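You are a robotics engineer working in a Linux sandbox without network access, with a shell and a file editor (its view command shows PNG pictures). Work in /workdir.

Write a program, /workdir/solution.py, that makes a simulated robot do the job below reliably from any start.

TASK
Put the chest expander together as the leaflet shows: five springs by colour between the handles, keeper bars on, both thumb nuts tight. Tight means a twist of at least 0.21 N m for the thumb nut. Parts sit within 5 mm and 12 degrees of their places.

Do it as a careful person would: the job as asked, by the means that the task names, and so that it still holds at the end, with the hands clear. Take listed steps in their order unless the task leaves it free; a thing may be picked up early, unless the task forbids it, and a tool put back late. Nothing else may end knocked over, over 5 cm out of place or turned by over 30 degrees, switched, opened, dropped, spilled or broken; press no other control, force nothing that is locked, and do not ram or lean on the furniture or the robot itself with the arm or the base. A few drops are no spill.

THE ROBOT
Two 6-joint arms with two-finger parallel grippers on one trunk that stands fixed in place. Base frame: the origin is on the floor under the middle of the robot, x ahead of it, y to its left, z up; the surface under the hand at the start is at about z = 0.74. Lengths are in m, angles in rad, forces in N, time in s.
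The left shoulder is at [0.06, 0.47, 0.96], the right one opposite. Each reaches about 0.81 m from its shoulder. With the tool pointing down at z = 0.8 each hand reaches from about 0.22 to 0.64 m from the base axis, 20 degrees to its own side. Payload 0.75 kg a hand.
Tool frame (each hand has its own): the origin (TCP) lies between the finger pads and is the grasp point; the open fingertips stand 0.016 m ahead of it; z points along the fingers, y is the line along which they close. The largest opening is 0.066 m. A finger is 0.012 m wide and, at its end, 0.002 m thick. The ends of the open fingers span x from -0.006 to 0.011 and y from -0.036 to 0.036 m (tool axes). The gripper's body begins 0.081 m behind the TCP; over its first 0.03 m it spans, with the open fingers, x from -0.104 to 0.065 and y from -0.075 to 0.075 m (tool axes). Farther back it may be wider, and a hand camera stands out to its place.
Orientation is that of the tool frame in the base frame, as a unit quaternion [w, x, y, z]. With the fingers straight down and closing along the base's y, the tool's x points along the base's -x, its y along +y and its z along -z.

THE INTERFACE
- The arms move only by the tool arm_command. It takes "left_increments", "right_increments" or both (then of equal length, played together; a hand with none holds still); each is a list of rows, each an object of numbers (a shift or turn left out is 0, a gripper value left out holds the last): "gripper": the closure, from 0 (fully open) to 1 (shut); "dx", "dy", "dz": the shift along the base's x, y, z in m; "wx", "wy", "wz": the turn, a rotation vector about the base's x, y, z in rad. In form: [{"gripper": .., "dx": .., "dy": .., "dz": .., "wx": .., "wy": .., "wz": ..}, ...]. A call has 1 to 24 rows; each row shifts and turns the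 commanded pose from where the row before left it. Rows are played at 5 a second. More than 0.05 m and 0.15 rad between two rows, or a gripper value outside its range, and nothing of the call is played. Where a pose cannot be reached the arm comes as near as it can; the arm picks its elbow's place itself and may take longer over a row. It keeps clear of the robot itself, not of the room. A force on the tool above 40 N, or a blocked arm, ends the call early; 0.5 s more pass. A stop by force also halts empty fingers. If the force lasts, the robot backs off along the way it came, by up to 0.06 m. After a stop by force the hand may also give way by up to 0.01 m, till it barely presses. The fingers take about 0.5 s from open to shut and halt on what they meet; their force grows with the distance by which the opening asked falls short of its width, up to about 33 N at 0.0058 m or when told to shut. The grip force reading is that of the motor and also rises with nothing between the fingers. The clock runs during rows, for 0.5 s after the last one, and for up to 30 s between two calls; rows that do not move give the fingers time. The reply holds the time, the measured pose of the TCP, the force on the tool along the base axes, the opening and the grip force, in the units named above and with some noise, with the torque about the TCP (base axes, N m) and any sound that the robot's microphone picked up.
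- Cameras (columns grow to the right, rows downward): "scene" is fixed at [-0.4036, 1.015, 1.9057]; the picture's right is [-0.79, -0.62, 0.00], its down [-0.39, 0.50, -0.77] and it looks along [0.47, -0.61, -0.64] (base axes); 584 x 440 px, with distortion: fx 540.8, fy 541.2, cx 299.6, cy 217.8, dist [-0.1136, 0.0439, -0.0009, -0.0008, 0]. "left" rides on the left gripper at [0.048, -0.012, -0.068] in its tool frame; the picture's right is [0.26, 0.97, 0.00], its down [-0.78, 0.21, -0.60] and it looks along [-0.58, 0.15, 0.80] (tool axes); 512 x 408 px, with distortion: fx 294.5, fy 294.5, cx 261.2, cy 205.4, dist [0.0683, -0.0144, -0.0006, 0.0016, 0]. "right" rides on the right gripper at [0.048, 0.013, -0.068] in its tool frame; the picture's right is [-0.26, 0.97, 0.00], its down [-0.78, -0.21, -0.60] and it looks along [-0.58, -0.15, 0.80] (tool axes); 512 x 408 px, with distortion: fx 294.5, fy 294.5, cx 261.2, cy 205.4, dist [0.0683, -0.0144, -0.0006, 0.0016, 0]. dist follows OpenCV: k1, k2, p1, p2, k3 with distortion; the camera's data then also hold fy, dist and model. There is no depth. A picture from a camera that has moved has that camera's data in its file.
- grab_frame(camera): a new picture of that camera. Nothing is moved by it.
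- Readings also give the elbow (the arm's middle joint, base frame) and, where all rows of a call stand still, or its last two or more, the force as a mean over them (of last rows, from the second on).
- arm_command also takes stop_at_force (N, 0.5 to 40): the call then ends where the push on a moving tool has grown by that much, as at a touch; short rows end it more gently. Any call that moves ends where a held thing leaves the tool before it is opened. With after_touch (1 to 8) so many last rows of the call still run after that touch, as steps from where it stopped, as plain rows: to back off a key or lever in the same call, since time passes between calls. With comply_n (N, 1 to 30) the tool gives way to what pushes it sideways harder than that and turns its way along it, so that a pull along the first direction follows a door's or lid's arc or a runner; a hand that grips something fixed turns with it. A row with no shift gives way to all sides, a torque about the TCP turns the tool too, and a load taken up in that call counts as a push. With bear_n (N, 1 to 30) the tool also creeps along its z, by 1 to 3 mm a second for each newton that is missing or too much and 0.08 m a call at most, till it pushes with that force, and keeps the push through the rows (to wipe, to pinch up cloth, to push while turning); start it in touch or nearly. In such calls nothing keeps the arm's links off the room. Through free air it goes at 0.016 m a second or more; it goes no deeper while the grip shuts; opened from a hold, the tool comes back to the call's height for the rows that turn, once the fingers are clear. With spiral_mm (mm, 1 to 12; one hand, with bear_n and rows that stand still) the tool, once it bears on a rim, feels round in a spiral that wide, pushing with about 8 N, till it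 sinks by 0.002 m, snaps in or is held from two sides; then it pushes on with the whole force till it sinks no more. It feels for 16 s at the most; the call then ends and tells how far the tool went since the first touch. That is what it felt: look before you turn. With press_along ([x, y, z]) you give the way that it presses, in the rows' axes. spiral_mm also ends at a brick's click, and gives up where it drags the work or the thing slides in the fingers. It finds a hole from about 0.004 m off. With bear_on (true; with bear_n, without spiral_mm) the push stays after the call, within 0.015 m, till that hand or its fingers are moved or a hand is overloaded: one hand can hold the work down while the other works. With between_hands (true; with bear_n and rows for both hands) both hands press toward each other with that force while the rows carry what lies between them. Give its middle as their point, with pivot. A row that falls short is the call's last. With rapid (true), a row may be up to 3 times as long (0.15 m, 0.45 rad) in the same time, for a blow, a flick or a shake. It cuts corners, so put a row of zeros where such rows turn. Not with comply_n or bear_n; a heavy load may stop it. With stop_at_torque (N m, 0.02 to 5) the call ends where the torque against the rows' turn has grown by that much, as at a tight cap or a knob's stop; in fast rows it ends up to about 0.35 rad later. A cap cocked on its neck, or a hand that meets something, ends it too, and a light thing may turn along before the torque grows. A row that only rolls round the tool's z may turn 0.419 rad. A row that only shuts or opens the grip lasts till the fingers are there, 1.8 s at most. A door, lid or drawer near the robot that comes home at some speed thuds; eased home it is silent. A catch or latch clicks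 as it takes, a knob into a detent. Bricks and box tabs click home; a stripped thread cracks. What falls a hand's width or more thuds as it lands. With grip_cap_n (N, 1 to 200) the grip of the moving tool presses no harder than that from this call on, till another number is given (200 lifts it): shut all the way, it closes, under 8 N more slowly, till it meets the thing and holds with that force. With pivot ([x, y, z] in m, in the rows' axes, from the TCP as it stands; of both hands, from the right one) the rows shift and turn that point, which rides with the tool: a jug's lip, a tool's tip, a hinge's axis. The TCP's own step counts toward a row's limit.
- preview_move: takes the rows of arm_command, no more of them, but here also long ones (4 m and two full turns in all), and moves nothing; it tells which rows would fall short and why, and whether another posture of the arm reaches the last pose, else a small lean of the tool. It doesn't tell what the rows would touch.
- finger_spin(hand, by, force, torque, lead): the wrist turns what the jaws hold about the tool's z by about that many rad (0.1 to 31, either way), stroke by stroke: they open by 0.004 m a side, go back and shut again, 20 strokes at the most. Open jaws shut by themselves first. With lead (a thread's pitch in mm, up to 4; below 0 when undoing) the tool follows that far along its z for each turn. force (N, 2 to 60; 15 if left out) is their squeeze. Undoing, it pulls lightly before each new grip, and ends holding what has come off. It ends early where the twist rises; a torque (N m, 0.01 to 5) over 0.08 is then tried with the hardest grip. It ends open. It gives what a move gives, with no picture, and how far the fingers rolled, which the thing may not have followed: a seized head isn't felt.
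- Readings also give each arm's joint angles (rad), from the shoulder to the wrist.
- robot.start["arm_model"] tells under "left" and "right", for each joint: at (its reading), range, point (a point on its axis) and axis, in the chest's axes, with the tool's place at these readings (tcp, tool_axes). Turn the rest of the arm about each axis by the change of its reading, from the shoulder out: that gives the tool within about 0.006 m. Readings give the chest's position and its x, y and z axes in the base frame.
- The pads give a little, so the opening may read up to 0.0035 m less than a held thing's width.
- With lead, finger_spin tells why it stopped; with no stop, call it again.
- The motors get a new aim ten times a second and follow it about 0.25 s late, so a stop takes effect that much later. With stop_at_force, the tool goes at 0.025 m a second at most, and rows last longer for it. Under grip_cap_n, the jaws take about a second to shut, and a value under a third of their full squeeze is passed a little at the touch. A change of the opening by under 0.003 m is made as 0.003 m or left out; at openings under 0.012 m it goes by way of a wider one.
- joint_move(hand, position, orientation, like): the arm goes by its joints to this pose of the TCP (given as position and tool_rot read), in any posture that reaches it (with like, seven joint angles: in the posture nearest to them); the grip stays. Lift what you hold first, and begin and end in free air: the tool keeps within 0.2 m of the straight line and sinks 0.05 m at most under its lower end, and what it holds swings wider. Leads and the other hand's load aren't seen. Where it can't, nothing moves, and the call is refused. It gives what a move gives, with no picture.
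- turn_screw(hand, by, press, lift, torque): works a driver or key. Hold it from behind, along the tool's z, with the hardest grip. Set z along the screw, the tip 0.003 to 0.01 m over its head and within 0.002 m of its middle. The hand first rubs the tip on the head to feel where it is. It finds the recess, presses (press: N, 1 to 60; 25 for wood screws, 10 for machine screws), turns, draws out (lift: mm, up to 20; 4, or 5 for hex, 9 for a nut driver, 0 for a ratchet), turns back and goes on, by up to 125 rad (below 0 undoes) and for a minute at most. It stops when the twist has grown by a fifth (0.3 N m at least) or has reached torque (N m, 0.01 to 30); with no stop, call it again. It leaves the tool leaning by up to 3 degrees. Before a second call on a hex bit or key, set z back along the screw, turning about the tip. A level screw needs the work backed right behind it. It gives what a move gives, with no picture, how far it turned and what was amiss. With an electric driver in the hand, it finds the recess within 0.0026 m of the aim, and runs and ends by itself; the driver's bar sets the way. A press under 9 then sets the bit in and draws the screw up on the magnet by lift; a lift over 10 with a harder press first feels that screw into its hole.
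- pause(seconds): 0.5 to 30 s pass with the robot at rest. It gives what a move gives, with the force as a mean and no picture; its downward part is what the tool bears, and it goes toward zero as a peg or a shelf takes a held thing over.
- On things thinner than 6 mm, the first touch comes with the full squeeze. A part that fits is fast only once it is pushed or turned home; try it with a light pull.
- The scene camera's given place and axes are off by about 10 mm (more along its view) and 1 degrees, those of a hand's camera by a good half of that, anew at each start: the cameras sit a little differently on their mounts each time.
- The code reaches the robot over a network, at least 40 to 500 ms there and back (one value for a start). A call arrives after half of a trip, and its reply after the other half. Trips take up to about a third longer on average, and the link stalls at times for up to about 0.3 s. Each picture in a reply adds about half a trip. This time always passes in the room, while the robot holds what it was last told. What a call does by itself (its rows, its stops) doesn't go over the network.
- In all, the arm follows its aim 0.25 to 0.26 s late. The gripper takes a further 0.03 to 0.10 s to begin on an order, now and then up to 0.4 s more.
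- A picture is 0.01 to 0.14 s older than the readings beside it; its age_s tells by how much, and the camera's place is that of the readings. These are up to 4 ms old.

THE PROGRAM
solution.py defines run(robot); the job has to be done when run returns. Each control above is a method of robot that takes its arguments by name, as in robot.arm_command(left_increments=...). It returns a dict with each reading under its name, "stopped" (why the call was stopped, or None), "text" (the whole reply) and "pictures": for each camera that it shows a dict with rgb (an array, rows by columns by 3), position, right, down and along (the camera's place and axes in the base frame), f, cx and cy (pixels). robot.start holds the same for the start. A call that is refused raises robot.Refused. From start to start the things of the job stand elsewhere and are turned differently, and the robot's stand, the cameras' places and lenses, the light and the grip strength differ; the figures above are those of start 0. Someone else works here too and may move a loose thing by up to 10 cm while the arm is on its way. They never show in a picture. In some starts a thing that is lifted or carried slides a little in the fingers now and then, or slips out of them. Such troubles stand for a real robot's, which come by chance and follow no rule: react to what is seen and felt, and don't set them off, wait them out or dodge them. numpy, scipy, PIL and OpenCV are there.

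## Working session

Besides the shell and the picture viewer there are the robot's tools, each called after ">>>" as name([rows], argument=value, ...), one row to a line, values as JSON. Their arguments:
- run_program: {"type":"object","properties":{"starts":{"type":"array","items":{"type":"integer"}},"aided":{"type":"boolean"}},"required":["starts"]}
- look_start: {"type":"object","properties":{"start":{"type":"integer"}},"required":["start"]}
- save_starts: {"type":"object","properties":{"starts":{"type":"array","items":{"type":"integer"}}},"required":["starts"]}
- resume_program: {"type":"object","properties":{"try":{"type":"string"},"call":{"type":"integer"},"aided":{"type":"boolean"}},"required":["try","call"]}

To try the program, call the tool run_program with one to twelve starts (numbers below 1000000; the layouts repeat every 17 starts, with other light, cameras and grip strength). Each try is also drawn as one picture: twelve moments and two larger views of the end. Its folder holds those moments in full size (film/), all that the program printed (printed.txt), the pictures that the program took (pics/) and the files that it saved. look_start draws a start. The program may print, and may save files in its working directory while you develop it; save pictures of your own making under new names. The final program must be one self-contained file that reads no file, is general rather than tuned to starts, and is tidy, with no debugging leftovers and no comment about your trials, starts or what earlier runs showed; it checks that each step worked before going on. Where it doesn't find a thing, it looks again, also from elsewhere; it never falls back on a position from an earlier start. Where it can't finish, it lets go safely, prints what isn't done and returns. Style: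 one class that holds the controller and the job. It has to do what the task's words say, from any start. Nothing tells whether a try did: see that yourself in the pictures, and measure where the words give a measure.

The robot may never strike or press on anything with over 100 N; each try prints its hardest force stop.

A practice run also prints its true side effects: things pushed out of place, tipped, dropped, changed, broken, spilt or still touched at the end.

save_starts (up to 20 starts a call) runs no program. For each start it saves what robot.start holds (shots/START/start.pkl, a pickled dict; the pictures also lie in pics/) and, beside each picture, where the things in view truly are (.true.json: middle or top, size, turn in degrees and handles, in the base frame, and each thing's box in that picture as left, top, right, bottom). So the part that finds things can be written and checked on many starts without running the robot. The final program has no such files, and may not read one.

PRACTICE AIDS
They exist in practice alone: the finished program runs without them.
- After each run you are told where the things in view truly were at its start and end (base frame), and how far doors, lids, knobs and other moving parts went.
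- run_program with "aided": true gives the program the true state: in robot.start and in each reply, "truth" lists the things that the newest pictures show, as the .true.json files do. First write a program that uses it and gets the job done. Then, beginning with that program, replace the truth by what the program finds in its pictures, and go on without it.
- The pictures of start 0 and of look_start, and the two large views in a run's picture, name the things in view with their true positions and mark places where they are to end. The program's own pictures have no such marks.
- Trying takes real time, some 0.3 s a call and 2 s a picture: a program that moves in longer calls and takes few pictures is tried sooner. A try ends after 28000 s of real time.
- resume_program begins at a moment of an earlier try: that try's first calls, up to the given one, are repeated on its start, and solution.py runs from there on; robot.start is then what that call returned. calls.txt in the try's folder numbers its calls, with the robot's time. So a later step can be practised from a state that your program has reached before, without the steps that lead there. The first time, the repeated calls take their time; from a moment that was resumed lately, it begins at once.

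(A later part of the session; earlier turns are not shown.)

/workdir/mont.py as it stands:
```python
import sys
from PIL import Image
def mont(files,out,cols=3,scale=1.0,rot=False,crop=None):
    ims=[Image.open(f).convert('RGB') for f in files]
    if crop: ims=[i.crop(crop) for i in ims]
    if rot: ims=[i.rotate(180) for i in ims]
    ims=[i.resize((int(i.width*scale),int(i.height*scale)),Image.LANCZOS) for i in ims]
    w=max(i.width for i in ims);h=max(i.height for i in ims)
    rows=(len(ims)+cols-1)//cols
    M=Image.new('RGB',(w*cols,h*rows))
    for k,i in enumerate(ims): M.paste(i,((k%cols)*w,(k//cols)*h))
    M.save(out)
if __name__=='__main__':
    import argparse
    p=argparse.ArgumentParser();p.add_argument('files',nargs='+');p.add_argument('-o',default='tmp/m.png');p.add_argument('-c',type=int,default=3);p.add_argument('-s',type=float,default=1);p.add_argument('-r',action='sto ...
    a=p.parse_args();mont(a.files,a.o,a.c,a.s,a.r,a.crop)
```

>>> run_program(starts=[347,348,349,350,351,353,354,355,356,357,358,359])

```text
start 347: the program ran to its end; ended at 2044 s after 1199 calls; force stops 0; side effects: none; picture: runs/048_start347/film.png
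truly, at the start (base frame, m): expander handle middle [0.459, 0.231, 0.756], turned -78.0 degrees; expander handle middle [0.369, 0.4, 0.764], turned 86.0 degrees; yellow expander spring middle [0.451, -0.236, 0.759], turned 5.0 degrees; blue expander spring middle [0.448, -0.194, 0.759], turned 5.0 degrees; red expander spring middle [0.461, -0.362, 0.759], turned 5.0 degrees; blue expander spring middle [0.458, -0.32, 0.759], turned 5.0 degrees; yellow expander spring middle [0.455, -0.278, 0.759], turned 5.0 degrees; keeper bar middle [0.491, 0.426, 0.752], turned -4.0 degrees; keeper bar middle [0.546, 0.422, 0.752], turned -4.0 degrees; thumb nut middle [0.32, 0.508, 0.755], turned 6.0 degrees; thumb nut middle [0.411, 0.504, 0.755], turned -94.0 degrees; expander parts board middle [0.431, 0.43, 0.744], turned -94.0 degrees; expander spring board middle [0.455, -0.278, 0.749], turned -85.0 degrees
truly, at the end (base frame, m): expander handle middle [0.314, 0.231, 0.757], turned -91.0 degrees; expander handle middle [0.307, -0.095, 0.756], turned 89.0 degrees; yellow expander spring middle [0.367, 0.065, 0.751], turned 89.0 degrees; blue expander spring middle [0.339, 0.065, 0.751], turned 89.0 degrees; red expander spring middle [0.311, 0.066, 0.751], turned 89.0 degrees; blue expander spring middle [0.283, 0.066, 0.751], turned 89.0 degrees; yellow expander spring middle [0.255, 0.067, 0.751], turned 89.0 degrees; keeper bar middle [0.308, -0.053, 0.757], turned 89.0 degrees; keeper bar middle [0.314, 0.187, 0.757], turned 89.0 degrees; thumb nut middle [0.308, -0.052, 0.769], turned -71.0 degrees; thumb nut middle [0.313, 0.188, 0.769], turned 154.0 degrees; expander parts board middle [0.431, 0.43, 0.744], turned -94.0 degrees; expander spring board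 middle [0.455, -0.278, 0.749], turned -85.0 degrees
Next: the first handle
Next: the second handle
Next: the second handle
Next: fetching the right keeper bar
Next: fetching the right keeper bar
Next: fetching the right thumb nut
Next: fetching the right thumb nut
Next: the second handle
Next: spring 3 (red spring)
Next: spring 2 (blue spring)
Next: spring 4 (blue spring)
Next: spring 1 (yellow spring)
Next: spring 5 (yellow spring)
Next: the left keeper bar
Next: the right keeper bar
Next: putting on the left thumb nut
Next: running down the left thumb nut
Next: tightening the left thumb nut
The left thumb nut has taken a twist of 0.37 N m.
Next: putting on the right thumb nut
Next: running down the right thumb nut
Next: tightening the right thumb nut
The right thumb nut has taken a twist of 0.34 N m.
The chest expander is put together.

start 348: the program ran to its end; ended at 1731 s after 1292 calls; force stops 0; side effects: none; picture: runs/048_start348/film.png
truly, at the start (base frame, m): expander handle middle [0.532, 0.217, 0.756], turned -56.0 degrees; expander handle middle [0.447, 0.396, 0.764], turned 113.0 degrees; yellow expander spring middle [0.554, -0.237, 0.759], turned 9.0 degrees; blue expander spring middle [0.547, -0.195, 0.759], turned 9.0 degrees; red expander spring middle [0.573, -0.361, 0.759], turned 9.0 degrees; blue expander spring middle [0.567, -0.32, 0.759], turned 9.0 degrees; yellow expander spring middle [0.56, -0.278, 0.759], turned 9.0 degrees; keeper bar middle [0.59, 0.43, 0.752], turned 0.0 degrees; keeper bar middle [0.645, 0.43, 0.752], turned 0.0 degrees; thumb nut middle [0.43, 0.519, 0.755], turned 127.0 degrees; thumb nut middle [0.505, 0.502, 0.755], turned -90.0 degrees; expander parts board middle [0.53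, 0.43, 0.744], turned -90.0 degrees
truly, at the end (base frame, m): expander handle middle [0.407, 0.224, 0.757], turned -90.0 degrees; expander handle middle [0.407, -0.102, 0.756], turned 90.0 degrees; yellow expander spring middle [0.463, 0.059, 0.751], turned 90.0 degrees; blue expander spring middle [0.435, 0.059, 0.751], turned 90.0 degrees; red expander spring middle [0.407, 0.059, 0.751], turned 90.0 degrees; blue expander spring middle [0.379, 0.059, 0.751], turned 90.0 degrees; yellow expander spring middle [0.351, 0.059, 0.751], turned 90.0 degrees; keeper bar middle [0.407, -0.06, 0.757], turned -90.0 degrees; keeper bar middle [0.407, 0.181, 0.757], turned 89.0 degrees; thumb nut middle [0.408, -0.059, 0.769], turned 45.0 degrees; thumb nut middle [0.407, 0.181, 0.769], turned -166.0 degrees; expander parts board middle [0.53, 0.43, 0.744], turned -90.0 degrees; expander spring board middle [0.56, -0.278, 0.749], turned -81.0 degrees; massage ball middle [0.105, -0.735, 0.776], turned 90.0 degrees
Next: the first handle
Next: the second handle
Next: the second handle
Next: fetching the right keeper bar
Next: fetching the right keeper bar
Next: fetching the right thumb nut
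Next: fetching the right thumb nut
Next: the second handle
Next: spring 3 (red spring)
Next: spring 2 (blue spring)
Next: spring 4 (blue spring)
Next: spring 1 (yellow spring)
Next: spring 5 (yellow spring)
Next: the left keeper bar
Next: the right keeper bar
Next: putting on the left thumb nut
Next: running down the left thumb nut
Next: tightening the left thumb nut
Trouble: the expander is out of square
Next: tightening the left thumb nut
The left thumb nut has taken a twist of 0.38 N m.
Next: putting on the right thumb nut
Next: running down the right thumb nut
Next: tightening the right thumb nut
The right thumb nut has taken a twist of 0.37 N m.
The chest expander is put together.

start 349: the program ran to its end; ended at 1609 s after 1230 calls; force stops 0; side effects: none; picture: runs/048_start349/film.png
truly, at the start (base frame, m): expander handle middle [0.489, 0.065, 0.756], turned -89.0 degrees; expander handle middle [0.412, 0.246, 0.764], turned 89.0 degrees; yellow expander spring middle [0.469, -0.375, 0.759], turned -5.0 degrees; blue expander spring middle [0.473, -0.333, 0.759], turned -5.0 degrees; red expander spring middle [0.457, -0.5, 0.759], turned -5.0 degrees; blue expander spring middle [0.461, -0.459, 0.759], turned -5.0 degrees; yellow expander spring middle [0.465, -0.417, 0.759], turned -5.0 degrees; keeper bar middle [0.532, 0.28, 0.752], turned -1.0 degrees; keeper bar middle [0.587, 0.279, 0.752], turned -1.0 degrees; thumb nut middle [0.373, 0.353, 0.755], turned -91.0 degrees; thumb nut middle [0.448, 0.352, 0.755], turned -91.0 degrees; expander parts board middle [0.472, 0.28, 0.744], turned -91.0 degrees; expander spring board middle [0.465, -0.417, 0.749], turned -95.0 degrees
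truly, at the end (base frame, m): expander handle middle [0.356, 0.098, 0.757], turned -90.0 degrees; expander handle middle [0.357, -0.228, 0.756], turned 90.0 degrees; yellow expander spring middle [0.301, -0.067, 0.751], turned 90.0 degrees; blue expander spring middle [0.384, -0.067, 0.751], turned 90.0 degrees; red expander spring middle [0.357, -0.067, 0.751], turned 90.0 degrees; blue expander spring middle [0.329, -0.067, 0.751], turned 90.0 degrees; yellow expander spring middle [0.413, -0.067, 0.751], turned 90.0 degrees; keeper bar middle [0.357, -0.186, 0.757], turned 89.0 degrees; keeper bar middle [0.356, 0.054, 0.757], turned 90.0 degrees; thumb nut middle [0.357, -0.185, 0.769], turned 165.0 degrees; thumb nut middle [0.356, 0.055, 0.769], turned 150.0 degrees; expander spring board middle [0.465, -0.417, 0.749], turned -95.0 degrees; expander parts board middle [0.472, 0.28, 0.744], turned -91.0 degrees
Next: the first handle
Next: the second handle
Next: the second handle
Next: fetching the right keeper bar
Next: fetching the right keeper bar
Next: fetching the right thumb nut
Next: fetching the right thumb nut
Next: spring 3 (red spring)
Next: spring 2 (blue spring)
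Next: spring 4 (blue spring)
Next: spring 1 (yellow spring)
Next: spring 5 (yellow spring)
Next: the left keeper bar
Next: the right keeper bar
Next: putting on the left thumb nut
Next: running down the left thumb nut
Next: tightening the left thumb nut
The left thumb nut has taken a twist of 0.39 N m.
Next: putting on the right thumb nut
Next: running down the right thumb nut
Next: tightening the right thumb nut
The right thumb nut has taken a twist of 0.38 N m.
The chest expander is put together.

start 350: the program ran to its end; ended at 2064 s after 1246 calls; force stops 0; side effects: none; picture: runs/048_start350/film.png
truly, at the start (base frame, m): expander handle middle [0.49, 0.227, 0.756], turned -83.0 degrees; expander handle middle [0.465, 0.4, 0.764], turned 95.0 degrees; yellow expander spring middle [0.542, -0.232, 0.759], turned -17.0 degrees; blue expander spring middle [0.554, -0.192, 0.759], turned -17.0 degrees; red expander spring middle [0.505, -0.353, 0.759], turned -17.0 degrees; blue expander spring middle [0.517, -0.313, 0.759], turned -17.0 degrees; yellow expander spring middle [0.529, -0.272, 0.759], turned -17.0 degrees; keeper bar middle [0.581, 0.446, 0.752], turned 5.0 degrees; keeper bar middle [0.636, 0.451, 0.752], turned 5.0 degrees; thumb nut middle [0.415, 0.502, 0.755], turned -85.0 degrees; thumb nut middle [0.484, 0.519, 0.755], turned 35.0 degrees; expander parts board middle [0.521, 0.44, 0.744], turned -85.0 degrees; expander spring board middle [0.529, -0.272, 0.749], turned -107.0 degrees
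truly, at the end (base frame, m): expander handle middle [0.411, 0.248, 0.756], turned -91.0 degrees; expander handle middle [0.402, -0.077, 0.756], turned 89.0 degrees; yellow expander spring middle [0.462, 0.083, 0.751], turned 88.0 degrees; blue expander spring middle [0.378, 0.085, 0.751], turned 88.0 degrees; red expander spring middle [0.406, 0.085, 0.751], turned 88.0 degrees; blue expander spring middle [0.434, 0.084, 0.751], turned 88.0 degrees; yellow expander spring middle [0.35, 0.085, 0.751], turned 88.0 degrees; keeper bar middle [0.402, -0.034, 0.757], turned -91.0 degrees; keeper bar middle [0.409, 0.205, 0.757], turned 88.0 degrees; thumb nut middle [0.403, -0.034, 0.769], turned -169.0 degrees; thumb nut middle [0.41, 0.205, 0.769], turned -17.0 degrees; expander parts board middle [0.521, 0.44, 0.744], turned -85.0 degrees; expander spring board middle [0.529, -0.273, 0.749], turned -107.0 degrees; massage ball middle [0.105, -0.735, 0.776], turned 90.0 degrees
Next: the first handle
Next: the second handle
Next: the second handle
Next: fetching the right keeper bar
Next: fetching the right keeper bar
Next: fetching the right keeper bar
Next: fetching the right thumb nut
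Next: fetching the right thumb nut
Next: spring 3 (red spring)
Next: spring 2 (blue spring)
Next: spring 4 (blue spring)
Next: spring 1 (yellow spring)
Next: spring 5 (yellow spring)
Next: the left keeper bar
Next: the right keeper bar
Next: putting on the left thumb nut
Next: running down the left thumb nut
Next: tightening the left thumb nut
The left thumb nut has taken a twist of 0.38 N m.
Next: putting on the right thumb nut
Next: running down the right thumb nut
Next: tightening the right thumb nut
Trouble: the expander is out of square
Next: tightening the right thumb nut
The right thumb nut has taken a twist of 0.38 N m.
The chest expander is put together.

start 351: the program ran to its end; ended at 846 s after 610 calls; force stops 0; side effects: none; picture: runs/048_start351/film.png
truly, at the start (base frame, m): expander handle middle [0.572, 0.19, 0.756], turned -96.0 degrees; expander handle middle [0.545, 0.358, 0.764], turned 4.0 degrees; yellow expander spring middle [0.64, -0.274, 0.759], turned 1.0 degrees; blue expander spring middle [0.639, -0.232, 0.759], turned 1.0 degrees; red expander spring middle [0.643, -0.4, 0.759], turned 1.0 degrees; blue expander spring middle [0.642, -0.358, 0.759], turned 1.0 degrees; yellow expander spring middle [0.641, -0.316, 0.759], turned 1.0 degrees; keeper bar middle [0.647, 0.399, 0.752], turned 3.0 degrees; keeper bar middle [0.702, 0.402, 0.752], turned 3.0 degrees; thumb nut middle [0.484, 0.462, 0.755], turned -87.0 degrees; thumb nut middle [0.558, 0.466, 0.755], turned -87.0 degrees
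truly, at the end (base frame, m): expander handle middle [0.458, 0.192, 0.756], turned -90.0 degrees; expander handle middle [0.46, -0.132, 0.756], turned 91.0 degrees; yellow expander spring middle [0.64, -0.274, 0.759], turned 1.0 degrees; blue expander spring middle [0.639, -0.232, 0.759], turned 1.0 degrees; red expander spring middle [0.643, -0.4, 0.759], turned 1.0 degrees; blue expander spring middle [0.642, -0.358, 0.759], turned 1.0 degrees; yellow expander spring middle [0.641, -0.316, 0.759], turned 1.0 degrees; keeper bar middle [0.488, -0.465, 0.744], turned -88.0 degrees; keeper bar middle [0.702, 0.402, 0.752], turned 3.0 degrees; thumb nut middle [0.606, -0.474, 0.747], turned -57.0 degrees; thumb nut middle [0.558, 0.466, 0.755], turned -87.0 degrees; expander parts board middle [0.587, 0.396, 0.744], turned -87.0 degrees; expander spring board middle [0.641, -0.316, 0.749], turned -89.0 degrees; massage ball middle [0.086, -0.716, 0.776], turned 90.0 degrees
Next: the first handle
Next: the second handle
Trouble: it has been moved
Next: the second handle
Next: the second handle
Next: fetching the right keeper bar
Next: fetching the right keeper bar
Next: fetching the right thumb nut
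Next: fetching the right thumb nut
Trouble: stopped in row 11 (right hand): the held thing left the tool; the commanded pose is now the measured one
Next: fetching the right thumb nut
Trouble: it has been moved
Next: fetching the right thumb nut
Trouble: it has been moved
Next: fetching the right thumb nut
Trouble: it is not where it was
Next: fetching the right thumb nut
Trouble: it has been moved
Next: the second handle
Next: the second handle
Next: fetching the right thumb nut
Trouble: it is not where it was
Next: fetching the right thumb nut
Trouble: it has been moved
Next: fetching the right thumb nut
Trouble: it has been moved
Next: fetching the right thumb nut
Trouble: it is not where it was
Next: fetching the right thumb nut
Trouble: it has been moved
Next: fetching the right thumb nut
Trouble: it is not where it was
Next: fetching the right thumb nut
Trouble: it has been moved
Next: fetching the right thumb nut
Trouble: it is not where it was
Next: fetching the right thumb nut
Trouble: it has been moved
Next: fetching the right thumb nut
Not done: fetching the right thumb nut, fetching the left keeper bar, spring 3 (red spring), spring 2 (blue spring), spring 4 (blue spring), spring 1 (yellow spring), spring 5 (yellow spring), the left keeper bar, the right keeper bar, putting on the left thumb nut, running down the left thumb nut, tightening the left thumb nut, turning up the right thumb nut, putting on the right thumb nut, running down the right thumb nut, tightening the right thumb nut

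start 353: the program ran to its end; ended at 1769 s after 1230 calls; force stops 0; side effects: none; picture: runs/048_start353/film.png
truly, at the start (base frame, m): expander handle middle [0.555, 0.175, 0.756], turned -97.0 degrees; expander handle middle [0.52, 0.345, 0.764], turned 90.0 degrees; yellow expander spring middle [0.597, -0.282, 0.759], turned 1.0 degrees; blue expander spring middle [0.597, -0.24, 0.759], turned 1.0 degrees; red expander spring middle [0.6, -0.408, 0.759], turned 1.0 degrees; blue expander spring middle [0.599, -0.366, 0.759], turned 1.0 degrees; yellow expander spring middle [0.598, -0.324, 0.759], turned 1.0 degrees; keeper bar middle [0.64, 0.38, 0.752], turned 0.0 degrees; keeper bar middle [0.695, 0.38, 0.752], turned 0.0 degrees; thumb nut middle [0.48, 0.452, 0.755], turned -90.0 degrees; thumb nut middle [0.546, 0.462, 0.755], turned 145.0 degrees; expander parts board middle [0.58, 0.38, 0.744], turned -90.0 degrees; expander spring board middle [0.598, -0.324, 0.749], turned -89.0 degrees
truly, at the end (base frame, m): expander handle middle [0.468, 0.182, 0.757], turned -91.0 degrees; expander handle middle [0.462, -0.144, 0.756], turned 89.0 degrees; yellow expander spring middle [0.521, 0.018, 0.751], turned 89.0 degrees; blue expander spring middle [0.437, 0.018, 0.751], turned 89.0 degrees; red expander spring middle [0.465, 0.017, 0.751], turned 89.0 degrees; blue expander spring middle [0.493, 0.017, 0.751], turned 89.0 degrees; yellow expander spring middle [0.41, 0.018, 0.751], turned 89.0 degrees; keeper bar middle [0.463, -0.102, 0.757], turned -91.0 degrees; keeper bar middle [0.467, 0.138, 0.757], turned 89.0 degrees; thumb nut middle [0.462, -0.101, 0.769], turned 49.0 degrees; thumb nut middle [0.468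, 0.139, 0.769], turned -14.0 degrees; expander parts board middle [0.58, 0.38, 0.744], turned -90.0 degrees; expander spring board middle [0.598, -0.324, 0.749], turned -89.0 degrees; massage ball middle [0.155, -0.785, 0.776], turned 90.0 degrees
Next: the first handle
Trouble: it is not where it was
Next: the first handle
Next: the second handle
Next: the second handle
Next: fetching the right keeper bar
Next: fetching the right keeper bar
Next: fetching the right thumb nut
Next: fetching the right thumb nut
Next: fetching the left keeper bar
Next: spring 3 (red spring)
Next: spring 2 (blue spring)
Next: spring 4 (blue spring)
Next: spring 1 (yellow spring)
Next: spring 5 (yellow spring)
Trouble: stopped in row 4 (right hand): the held thing left the tool; the commanded pose is now the measured one
Next: spring 5 (yellow spring)
Next: the left keeper bar
Next: the right keeper bar
Next: putting on the left thumb nut
Next: running down the left thumb nut
Next: tightening the left thumb nut
The left thumb nut has taken a twist of 0.37 N m.
Next: putting on the right thumb nut
Next: running down the right thumb nut
Next: tightening the right thumb nut
The right thumb nut has taken a twist of 0.36 N m.
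The chest expander is put together.

start 354: the program ran to its end; ended at 1821 s after 1260 calls; force stops 0; side effects: none; picture: runs/048_start354/film.png
truly, at the start (base frame, m): expander handle middle [0.492, 0.221, 0.756], turned -148.0 degrees; expander handle middle [0.42, 0.395, 0.764], turned 90.0 degrees; yellow expander spring middle [0.488, -0.23, 0.759], turned -13.0 degrees; blue expander spring middle [0.498, -0.189, 0.759], turned -13.0 degrees; red expander spring middle [0.458, -0.353, 0.759], turned -13.0 degrees; blue expander spring middle [0.468, -0.312, 0.759], turned -13.0 degrees; yellow expander spring middle [0.478, -0.271, 0.759], turned -13.0 degrees; keeper bar middle [0.54, 0.43, 0.752], turned 0.0 degrees; keeper bar middle [0.604, 0.44, 0.752], turned -158.0 degrees; thumb nut middle [0.38, 0.502, 0.755], turned -90.0 degrees; thumb nut middle [0.455, 0.502, 0.755], turned -90.0 degrees; expander parts board middle [0.48, 0.43, 0.744], turned -90.0 degrees; expander spring board middle [0.478, -0.271, 0.749], turned -103.0 degrees
truly, at the end (base frame, m): expander handle middle [0.361, 0.255, 0.757], turned -91.0 degrees; expander handle middle [0.356, -0.071, 0.756], turned 89.0 degrees; yellow expander spring middle [0.303, 0.091, 0.751], turned 89.0 degrees; blue expander spring middle [0.331, 0.091, 0.751], turned 89.0 degrees; red expander spring middle [0.359, 0.091, 0.751], turned 89.0 degrees; blue expander spring middle [0.388, 0.091, 0.751], turned 89.0 degrees; yellow expander spring middle [0.416, 0.091, 0.751], turned 89.0 degrees; keeper bar middle [0.357, -0.028, 0.757], turned 89.0 degrees; keeper bar middle [0.361, 0.212, 0.757], turned -91.0 degrees; thumb nut middle [0.357,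 -0.028, 0.769], turned 179.0 degrees; thumb nut middle [0.361, 0.212, 0.769], turned -146.0 degrees; expander parts board middle [0.48, 0.43, 0.744], turned -90.0 degrees; expander spring board middle [0.478, -0.271, 0.749], turned -103.0 degrees
Next: the first handle
Next: the second handle
Next: the second handle
Trouble: it has been moved
Next: the second handle
Next: fetching the right keeper bar
Next: fetching the right keeper bar
Next: fetching the right thumb nut
Next: fetching the right thumb nut
Next: spring 3 (red spring)
Next: spring 2 (blue spring)
Next: spring 4 (blue spring)
Next: spring 1 (yellow spring)
Next: spring 5 (yellow spring)
Next: the left keeper bar
Next: the right keeper bar
Next: putting on the left thumb nut
Next: running down the left thumb nut
Next: tightening the left thumb nut
The left thumb nut has taken a twist of 0.36 N m.
Next: putting on the right thumb nut
Trouble: stopped in row 4 (right hand): the held thing left the tool; the commanded pose is now the measured one
Next: putting on the right thumb nut
Next: running down the right thumb nut
Next: tightening the right thumb nut
The right thumb nut has taken a twist of 0.39 N m.
The chest expander is put together.

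start 355: the program ran to its end; ended at 1584 s after 1140 calls; force stops 0; side effects: none; picture: runs/048_start355/film.png
truly, at the start (base frame, m): expander handle middle [0.435, 0.221, 0.756], turned -93.0 degrees; expander handle middle [0.428, 0.404, 0.764], turned 86.0 degrees; yellow expander spring middle [0.494, -0.235, 0.759], turned -20.0 degrees; blue expander spring middle [0.508, -0.195, 0.759], turned -20.0 degrees; red expander spring middle [0.451, -0.353, 0.759], turned -20.0 degrees; blue expander spring middle [0.466, -0.314, 0.759], turned -20.0 degrees; yellow expander spring middle [0.48, -0.274, 0.759], turned -20.0 degrees; keeper bar middle [0.55, 0.431, 0.752], turned -4.0 degrees; keeper bar middle [0.605, 0.428, 0.752], turned -4.0 degrees; thumb nut middle [0.395, 0.514, 0.755], turned -94.0 degrees; thumb nut middle [0.47, 0.509, 0.755], turned -94.0 degrees; expander parts board middle [0.49, 0.435, 0.744], turned -94.0 degrees; expander spring board middle [0.48, -0.274, 0.749], turned -110.0 degrees
truly, at the end (base frame, m): expander handle middle [0.36, 0.259, 0.756], turned -90.0 degrees; expander handle middle [0.357, -0.067, 0.756], turned 90.0 degrees; yellow expander spring middle [0.302, 0.095, 0.751], turned 89.0 degrees; blue expander spring middle [0.386, 0.094, 0.751], turned 89.0 degrees; red expander spring middle [0.358, 0.094, 0.751], turned 89.0 degrees; blue expander spring middle [0.331, 0.094, 0.751], turned 89.0 degrees; yellow expander spring middle [0.415, 0.094, 0.751], turned 89.0 degrees; keeper bar middle [0.357, -0.025, 0.757], turned 90.0 degrees; keeper bar middle [0.36, 0.216, 0.757], turned 89.0 degrees; thumb nut middle [0.357, -0.024, 0.769], turned 174.0 degrees; thumb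 nut middle [0.36, 0.216, 0.769], turned -144.0 degrees; expander parts board middle [0.49, 0.435, 0.744], turned -94.0 degrees; expander spring board middle [0.48, -0.274, 0.749], turned -110.0 degrees
Next: the first handle
Next: the second handle
Next: the second handle
Next: fetching the right keeper bar
Next: fetching the right keeper bar
Next: fetching the right thumb nut
Next: fetching the right thumb nut
Next: spring 3 (red spring)
Next: spring 2 (blue spring)
Next: spring 4 (blue spring)
Next: spring 1 (yellow spring)
Next: spring 5 (yellow spring)
Next: the left keeper bar
Next: the right keeper bar
Next: putting on the left thumb nut
Next: running down the left thumb nut
Next: tightening the left thumb nut
The left thumb nut has taken a twist of 0.39 N m.
Next: putting on the right thumb nut
Next: running down the right thumb nut
Next: tightening the right thumb nut
The right thumb nut has taken a twist of 0.38 N m.
The chest expander is put together.

start 356: the program ran to its end; ended at 2357 s after 1402 calls; force stops 0; side effects: none; picture: runs/048_start356/film.png
truly, at the start (base frame, m): expander handle middle [0.561, 0.233, 0.756], turned -99.0 degrees; expander handle middle [0.476, 0.414, 0.764], turned 87.0 degrees; yellow expander spring middle [0.562, -0.226, 0.759], turned -12.0 degrees; blue expander spring middle [0.57, -0.185, 0.759], turned -12.0 degrees; red expander spring middle [0.536, -0.35, 0.759], turned -12.0 degrees; blue expander spring middle [0.545, -0.309, 0.759], turned -12.0 degrees; yellow expander spring middle [0.553, -0.267, 0.759], turned -12.0 degrees; keeper bar middle [0.598, 0.443, 0.752], turned -3.0 degrees; keeper bar middle [0.653, 0.44, 0.752], turned -3.0 degrees; thumb nut middle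 [0.434, 0.517, 0.755], turned 53.0 degrees; thumb nut middle [0.516, 0.519, 0.755], turned -93.0 degrees; expander spring board middle [0.553, -0.267, 0.749], turned -102.0 degrees; expander parts board middle [0.538, 0.446, 0.744], turned -93.0 degrees
truly, at the end (base frame, m): expander handle middle [0.417, 0.258, 0.756], turned -92.0 degrees; expander handle middle [0.406, -0.067, 0.756], turned 88.0 degrees; yellow expander spring middle [0.467, 0.092, 0.751], turned 88.0 degrees; blue expander spring middle [0.439, 0.094, 0.751], turned 88.0 degrees; red expander spring middle [0.412, 0.094, 0.751], turned 88.0 degrees; blue expander spring middle [0.384, 0.095, 0.751], turned 88.0 degrees; yellow expander spring middle [0.355, 0.096, 0.751], turned 88.0 degrees; keeper bar middle [0.407, -0.024, 0.757], turned -93.0 degrees; keeper bar middle [0.415, 0.215, 0.757], turned 88.0 degrees; thumb nut middle [0.407, -0.024, 0.769], turned 102.0 degrees; thumb nut middle [0.415, 0.215, 0.769], turned -144.0 degrees; expander parts board middle [0.538, 0.446, 0.744], turned -93.0 degrees; expander spring board middle [0.553, -0.267, 0.749], turned -102.0 degrees
Next: the first handle
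Next: the second handle
Next: the second handle
Next: fetching the right keeper bar
Next: fetching the right keeper bar
Next: fetching the right keeper bar
Next: fetching the right thumb nut
Next: fetching the right thumb nut
Next: fetching the right thumb nut
Trouble: it is not where it was
Next: the second handle
Next: fetching the right thumb nut
Next: spring 3 (red spring)
Next: spring 2 (blue spring)
Next: spring 4 (blue spring)
Next: spring 1 (yellow spring)
Next: spring 5 (yellow spring)
Next: the left keeper bar
Next: the right keeper bar
Next: putting on the left thumb nut
Next: running down the left thumb nut
Next: tightening the left thumb nut
The left thumb nut has taken a twist of 0.33 N m.
Next: turning up the right thumb nut
Next: turning up the right thumb nut
Next: turning up the right thumb nut
Next: putting on the right thumb nut
Next: running down the right thumb nut
Next: tightening the right thumb nut
The right thumb nut has taken a twist of 0.36 N m.
The chest expander is put together.

start 357: the program ran to its end; ended at 1645 s after 1162 calls; force stops 0; side effects: none; picture: runs/048_start357/film.png
truly, at the start (base frame, m): expander handle middle [0.5, 0.074, 0.756], turned -95.0 degrees; expander handle middle [0.44, 0.247, 0.764], turned 82.0 degrees; yellow expander spring middle [0.476, -0.382, 0.759], turned -8.0 degrees; blue expander spring middle [0.482, -0.341, 0.759], turned -8.0 degrees; red expander spring middle [0.458, -0.507, 0.759], turned -8.0 degrees; blue expander spring middle [0.464, -0.465, 0.759], turned -8.0 degrees; yellow expander spring middle [0.47, -0.424, 0.759], turned -8.0 degrees; keeper bar middle [0.548, 0.274, 0.752], turned -4.0 degrees; keeper bar middle [0.603, 0.271, 0.752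], turned -4.0 degrees; thumb nut middle [0.394, 0.358, 0.755], turned -94.0 degrees; thumb nut middle [0.475, 0.368, 0.755], turned -136.0 degrees; expander parts board middle [0.488, 0.279, 0.744], turned -94.0 degrees
truly, at the end (base frame, m): expander handle middle [0.363, 0.102, 0.757], turned -92.0 degrees; expander handle middle [0.352, -0.224, 0.756], turned 88.0 degrees; yellow expander spring middle [0.413, -0.065, 0.751], turned 88.0 degrees; blue expander spring middle [0.385, -0.064, 0.751], turned 88.0 degrees; red expander spring middle [0.357, -0.062, 0.751], turned 88.0 degrees; blue expander spring middle [0.329, -0.062, 0.751], turned 88.0 degrees; yellow expander spring middle [0.301, -0.061, 0.751], turned 88.0 degrees; keeper bar middle [0.354, -0.182, 0.757], turned 88.0 degrees; keeper bar middle [0.361, 0.059, 0.757], turned 88.0 degrees; thumb nut middle [0.354, -0.181, 0.769], turned 178.0 degrees; thumb nut middle [0.361, 0.059, 0.769], turned 139.0 degrees; expander spring board middle [0.47, -0.424, 0.749], turned -98.0 degrees; expander parts board middle [0.488, 0.279, 0.744], turned -94.0 degrees
Next: the first handle
Next: the second handle
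Next: the second handle
Next: fetching the right keeper bar
Next: fetching the right keeper bar
Next: fetching the right thumb nut
Next: fetching the right thumb nut
Next: spring 3 (red spring)
Next: spring 2 (blue spring)
Next: spring 4 (blue spring)
Next: spring 1 (yellow spring)
Next: spring 5 (yellow spring)
Next: the left keeper bar
Next: the right keeper bar
Next: putting on the left thumb nut
Next: running down the left thumb nut
Next: tightening the left thumb nut
The left thumb nut has taken a twist of 0.37 N m.
Next: putting on the right thumb nut
Next: running down the right thumb nut
Next: tightening the right thumb nut
The right thumb nut has taken a twist of 0.39 N m.
The chest expander is put together.

start 358: the program ran to its end; ended at 2121 s after 1288 calls; force stops 0; side effects: none; picture: runs/048_start358/film.png
truly, at the start (base frame, m): expander handle middle [0.56, 0.216, 0.756], turned -99.0 degrees; expander handle middle [0.47, 0.398, 0.764], turned 89.0 degrees; yellow expander spring middle [0.524, -0.228, 0.759], turned 0.0 degrees; blue expander spring middle [0.524, -0.186, 0.759], turned 0.0 degrees; red expander spring middle [0.524, -0.354, 0.759], turned 0.0 degrees; blue expander spring middle [0.524, -0.312, 0.759], turned 0.0 degrees; yellow expander spring middle [0.524, -0.27, 0.759], turned 0.0 degrees; keeper bar middle [0.59, 0.43, 0.752], turned -1.0 degrees; keeper bar middle [0.645, 0.429, 0.752], turned -1.0 degrees; thumb nut middle [0.444, 0.504, 0.755], turned 43.0 degrees; thumb nut middle [0.496, 0.499, 0.755], turned -58.0 degrees; expander spring board middle [0.524, -0.27, 0.749], turned -90.0 degrees
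truly, at the end (base frame, m): expander handle middle [0.4, 0.234, 0.756], turned -91.0 degrees; expander handle middle [0.395, -0.091, 0.756], turned 90.0 degrees; yellow expander spring middle [0.454, 0.07, 0.751], turned 89.0 degrees; blue expander spring middle [0.426, 0.07, 0.751], turned 89.0 degrees; red expander spring middle [0.397, 0.07, 0.751], turned 89.0 degrees; blue expander spring middle [0.369, 0.07, 0.751], turned 89.0 degrees; yellow expander spring middle [0.341, 0.07, 0.751], turned 89.0 degrees; keeper bar middle [0.395, -0.049, 0.757], turned 90.0 degrees; keeper bar middle [0.399, 0.191, 0.757], turned 90.0 degrees; thumb nut middle [0.395, -0.048, 0.769], turned -28.0 degrees; thumb nut middle [0.399, 0.191, 0.769], turned 124.0 degrees; expander parts board middle [0.53, 0.432, 0.744], turned -91.0 degrees; expander spring board middle [0.524, -0.27, 0.749], turned -90.0 degrees; massage ball middle [0.105, -0.735, 0.776], turned 90.0 degrees
Next: the first handle
Next: the second handle
Next: the second handle
Next: fetching the right keeper bar
Next: fetching the right keeper bar
Trouble: it has been moved
Next: fetching the right keeper bar
Next: fetching the right keeper bar
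Next: fetching the right thumb nut
Next: fetching the right thumb nut
Trouble: the fingers do not get to it
Next: fetching the right thumb nut
Next: spring 3 (red spring)
Next: spring 2 (blue spring)
Next: spring 4 (blue spring)
Next: spring 1 (yellow spring)
Next: spring 5 (yellow spring)
Next: the left keeper bar
Next: the right keeper bar
Next: putting on the left thumb nut
Next: running down the left thumb nut
Next: tightening the left thumb nut
The left thumb nut has taken a twist of 0.36 N m.
Next: putting on the right thumb nut
Next: running down the right thumb nut
Next: tightening the right thumb nut
The right thumb nut has taken a twist of 0.36 N m.
The chest expander is put together.

start 359: the program ran to its end; ended at 1826 s after 1231 calls; force stops 0; side effects: none; picture: runs/048_start359/film.png
truly, at the start (base frame, m): expander handle middle [0.535, 0.179, 0.756], turned -81.0 degrees; expander handle middle [0.485, 0.354, 0.764], turned 91.0 degrees; yellow expander spring middle [0.513, -0.278, 0.759], turned 7.0 degrees; blue expander spring middle [0.509, -0.236, 0.759], turned 7.0 degrees; red expander spring middle [0.528, -0.403, 0.759], turned 7.0 degrees; blue expander spring middle [0.523, -0.362, 0.759], turned 7.0 degrees; yellow expander spring middle [0.518, -0.32, 0.759], turned 7.0 degrees; keeper bar middle [0.605, 0.39, 0.752], turned 1.0 degrees; keeper bar middle [0.66, 0.391, 0.752], turned 1.0 degrees; thumb nut middle [0.444, 0.461, 0.755], turned -89.0 degrees; thumb nut middle [0.519, 0.461, 0.755], turned -89.0 degrees; expander parts board middle [0.545, 0.39, 0.744], turned -89.0 degrees; expander spring board middle [0.518, -0.32, 0.749], turned -83.0 degrees
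truly, at the end (base frame, m): expander handle middle [0.42, 0.191, 0.756], turned -91.0 degrees; expander handle middle [0.414, -0.135, 0.756], turned 89.0 degrees; yellow expander spring middle [0.472, 0.025, 0.751], turned 89.0 degrees; blue expander spring middle [0.389, 0.027, 0.751], turned 89.0 degrees; red expander spring middle [0.416, 0.026, 0.751], turned 89.0 degrees; blue expander spring middle [0.444, 0.026, 0.751], turned 89.0 degrees; yellow expander spring middle [0.361, 0.027, 0.751], turned 89.0 degrees; keeper bar middle [0.415, -0.093, 0.757], turned -92.0 degrees; keeper bar middle [0.419, 0.147, 0.757], turned 88.0 degrees; thumb nut middle [0.415, -0.092, 0.769], turned 137.0 degrees; thumb nut middle [0.419, 0.148, 0.769], turned -139.0 degrees; expander parts board middle [0.545, 0.39, 0.744], turned -89.0 degrees; expander spring board middle [0.518, -0.32, 0.749], turned -83.0 degrees
Next: the first handle
Trouble: it has been moved
Next: the first handle
Next: the second handle
Next: the second handle
Next: fetching the right keeper bar
Next: fetching the right keeper bar
Next: fetching the right thumb nut
Next: fetching the right thumb nut
Next: fetching the left keeper bar
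Next: spring 3 (red spring)
Next: spring 2 (blue spring)
Next: the second handle
Next: spring 4 (blue spring)
Next: spring 1 (yellow spring)
Next: spring 5 (yellow spring)
Next: the left keeper bar
Next: the right keeper bar
Next: putting on the left thumb nut
Next: running down the left thumb nut
Next: tightening the left thumb nut
The left thumb nut has taken a twist of 0.36 N m.
Next: putting on the right thumb nut
Next: running down the right thumb nut
Next: tightening the right thumb nut
The right thumb nut has taken a twist of 0.37 N m.
The chest expander is put together.
```

```bash
cd /workdir; ls runs/048_start351/pics | grep png | tail -110 | tr '\n' ' '; grep -n "left the tool" runs/048_start351/calls.txt | cut -c1-200; cat t81.py
```

```text
198_right.png 204_left.png 207_left.png 221_left.png 231_left.png 236_right.png 239_right.png 252_right.png 260_right.png 264_left.png 267_left.png 281_left.png 289_left.png 294_right.png 297_right.png 316_right.png 318_right.png 321_right.png 324_right.png 328_right.png 331_right.png 334_right.png 337_right.png 340_right.png 345_left.png 348_left.png 351_left.png 354_left.png 357_left.png 361_left.png 364_right.png 367_right.png 370_right.png 373_right.png 376_right.png 380_right.png 383_right.png 388_right.png 391_right.png 400_right.png 402_left.png 418_right.png 421_right.png 424_right.png 427_right.png 436_right.png 438_left.png 449_right.png 452_right.png 455_right.png 459_right.png 463_left.png 466_left.png 469_left.png 472_left.png 475_left.png 479_left.png 482_right.png 485_right.png 488_right.png 491_right.png 494_right.png 497_right.png 501_right.png 504_right.png 507_right.png 510_right.png 514_left.png 517_left.png 520_left.png 524_left.png 527_left.png 530_left.png 533_right.png 536_right.png 539_right.png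 542_right.png 545_right.png 549_right.png 552_right.png 555_right.png 558_right.png 562_left.png 565_left.png 568_left.png 571_left.png 575_left.png 578_left.png 581_right.png 584_right.png 587_right.png 590_right.png 593_right.png 596_right.png 599_right.png 604_left.png 607_left.png 610_left.png 613_left.png 616_left.png 619_left.png 622_right.png 625_right.png 628_right.png 632_right.png 635_right.png 638_right.png 641_right.png 653_right.png 662_right.png # offline replay of a final-build run from its stored pictures (motions stubbed)
import sys, json, glob, os, pickle
import numpy as np, cv2
from PIL import Image
from dev import *
import dev
run=sys.argv[1]; start=pickle.load(open(sys.argv[2],'rb')); last=int(sys.argv[3])
files=sorted([f for f in glob.glob(run+'/pics/*.png') if not os.path.basename(f).startswith('000')],key=lambda f:int(os.path.basename(f).split('_')[0]))
os.makedirs('tmp/rp',exist_ok=True); files=[os.path.abspath(f) for f in files]; os.chdir('tmp/rp')
class R(Dev):
    keep=False
    def setq(s,arm,q):
        r=dict(s.reply); full=np.zeros(7); full[JOINTS]=q; r[arm.name+'_joint angles']=full; s.absorb(r)
    def drive(s,arm,target,*a,**k): s.setq(arm,target)
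    def call(s,*a,**k): return s.reply
    def grip(s,arm,width,**k):
        arm.shut=width==0; r=dict(s.reply); r[arm.name+'_grip_width']=width if width else s.w; s.absorb(r)
    def approach(s,arm,part,hold): s.w=hold.width; super().approach(arm,part,hold)
    def picture(s,arm):
        f=files.pop(0)
        if arm.name not in f or int(os.path.basename(f).split('_')[0])>last: raise KeyboardInterrupt((f,arm.name))
        d=json.load(open(f[:-4]+'.json')); cam=step(twist(frame(d['position'],np.transpose([d[k] for k in('right','down','along')]))))
        q=solve(arm,cam@inverse(arm.mount0),arm.joints)
        print('      dq',np.degrees(q-arm.joints).round(1),'q',q.round(2))
        s.setq(arm,q.round(3))
        s.calls=int(os.path.basename(f).split('_')[0])
        return undistort(arm,dict(rgb=np.array(Image.open(f).convert('RGB'))))
    def study(s,v,wanted=()):
        ok=super().study(v,wanted); a=v.arm
        print('      off',np.degrees(a.offsets).round(1),'shift',mm(a.shift), [mm(s.place(h)[:3,3]) for h in s.handles if h.pose is not None])
        return ok
    def mark(s,n): pass
s=R(SimpleNamespace(start=start))
for a in s.arms: a.mount0=a.mount.copy()
s.start0=start; s.random=np.random.default_rng(int(sys.argv[4]) if len(sys.argv)>4 else 0)
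try: s.work()
except KeyboardInterrupt as e: print('END',e)
```

```bash
cd /workdir; P=runs/048_start351/pics; python3 mont.py $P/297_right.png $P/316_right.png $P/318_right.png $P/321_right.png $P/324_right.png $P/328_right.png $P/331_right.png $P/334_right.png $P/337_right.png $P/340_right.png $P/364_right.png $P/367_right.png $P/370_right.png $P/373_right.png $P/376_right.png $P/380_right.png -c 4 -s 0.9; head -3 runs/048_start351/calls.txt | cut -c1-300; sed -n 270,300p runs/048_start351/calls.txt | cut -c1-160
```

```text
1 3.6 s arm_command
2 4.4 s joint_move
3 7.4 s arm_command
270 369.4 s arm_command
271 370.2 s arm_command
272 371.0 s joint_move
273 374.4 s arm_command
274 375.1 s joint_move
275 379.1 s arm_command
276 380.2 s pause
277 380.2 s grab_frame
278 381.8 s pause
279 381.8 s grab_frame
280 386.3 s arm_command
281 387.4 s pause
282 387.4 s grab_frame
283 391.1 s arm_command
284 392.1 s pause
285 392.2 s grab_frame
286 394.3 s arm_command
287 395.4 s pause
288 395.4 s grab_frame
289 399.1 s arm_command
290 400.1 s pause
291 400.2 s grab_frame
292 404.1 s arm_command
293 405.1 s pause
294 405.1 s grab_frame
295 406.5 s arm_command
296 407.6 s pause
297 407.6 s grab_frame
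298 409.1 s arm_command
299 410.1 s pause
300 410.2 s grab_frame
```

View /workdir/tmp/m.png

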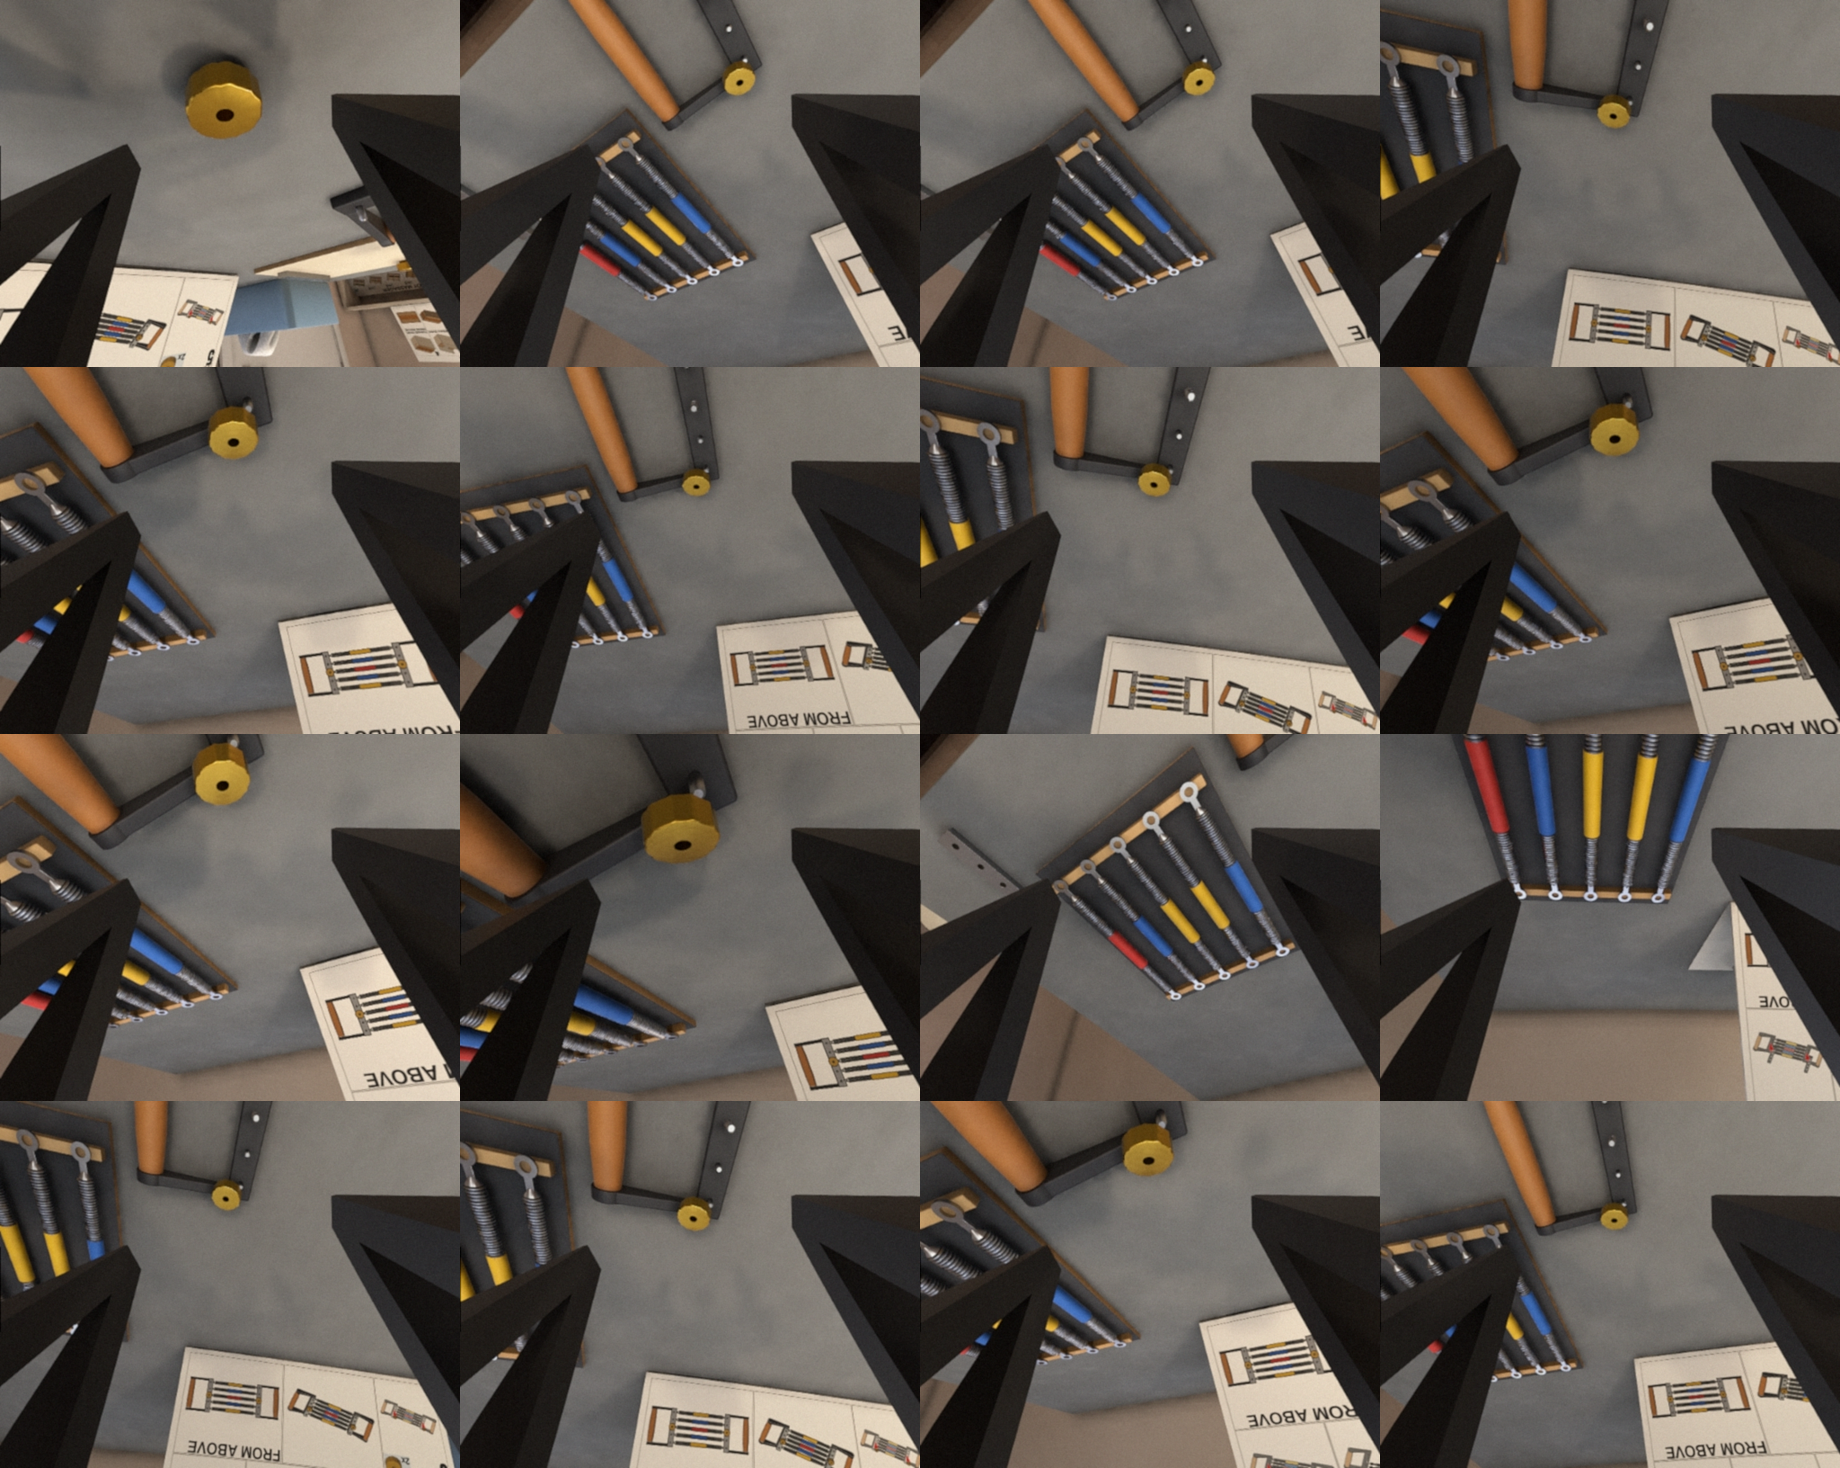

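>>> save_starts(starts=[351])

```text
shots/351: start.pkl, pics/000_scene.true.json, pics/000_right.true.json, pics/000_left.true.json
```

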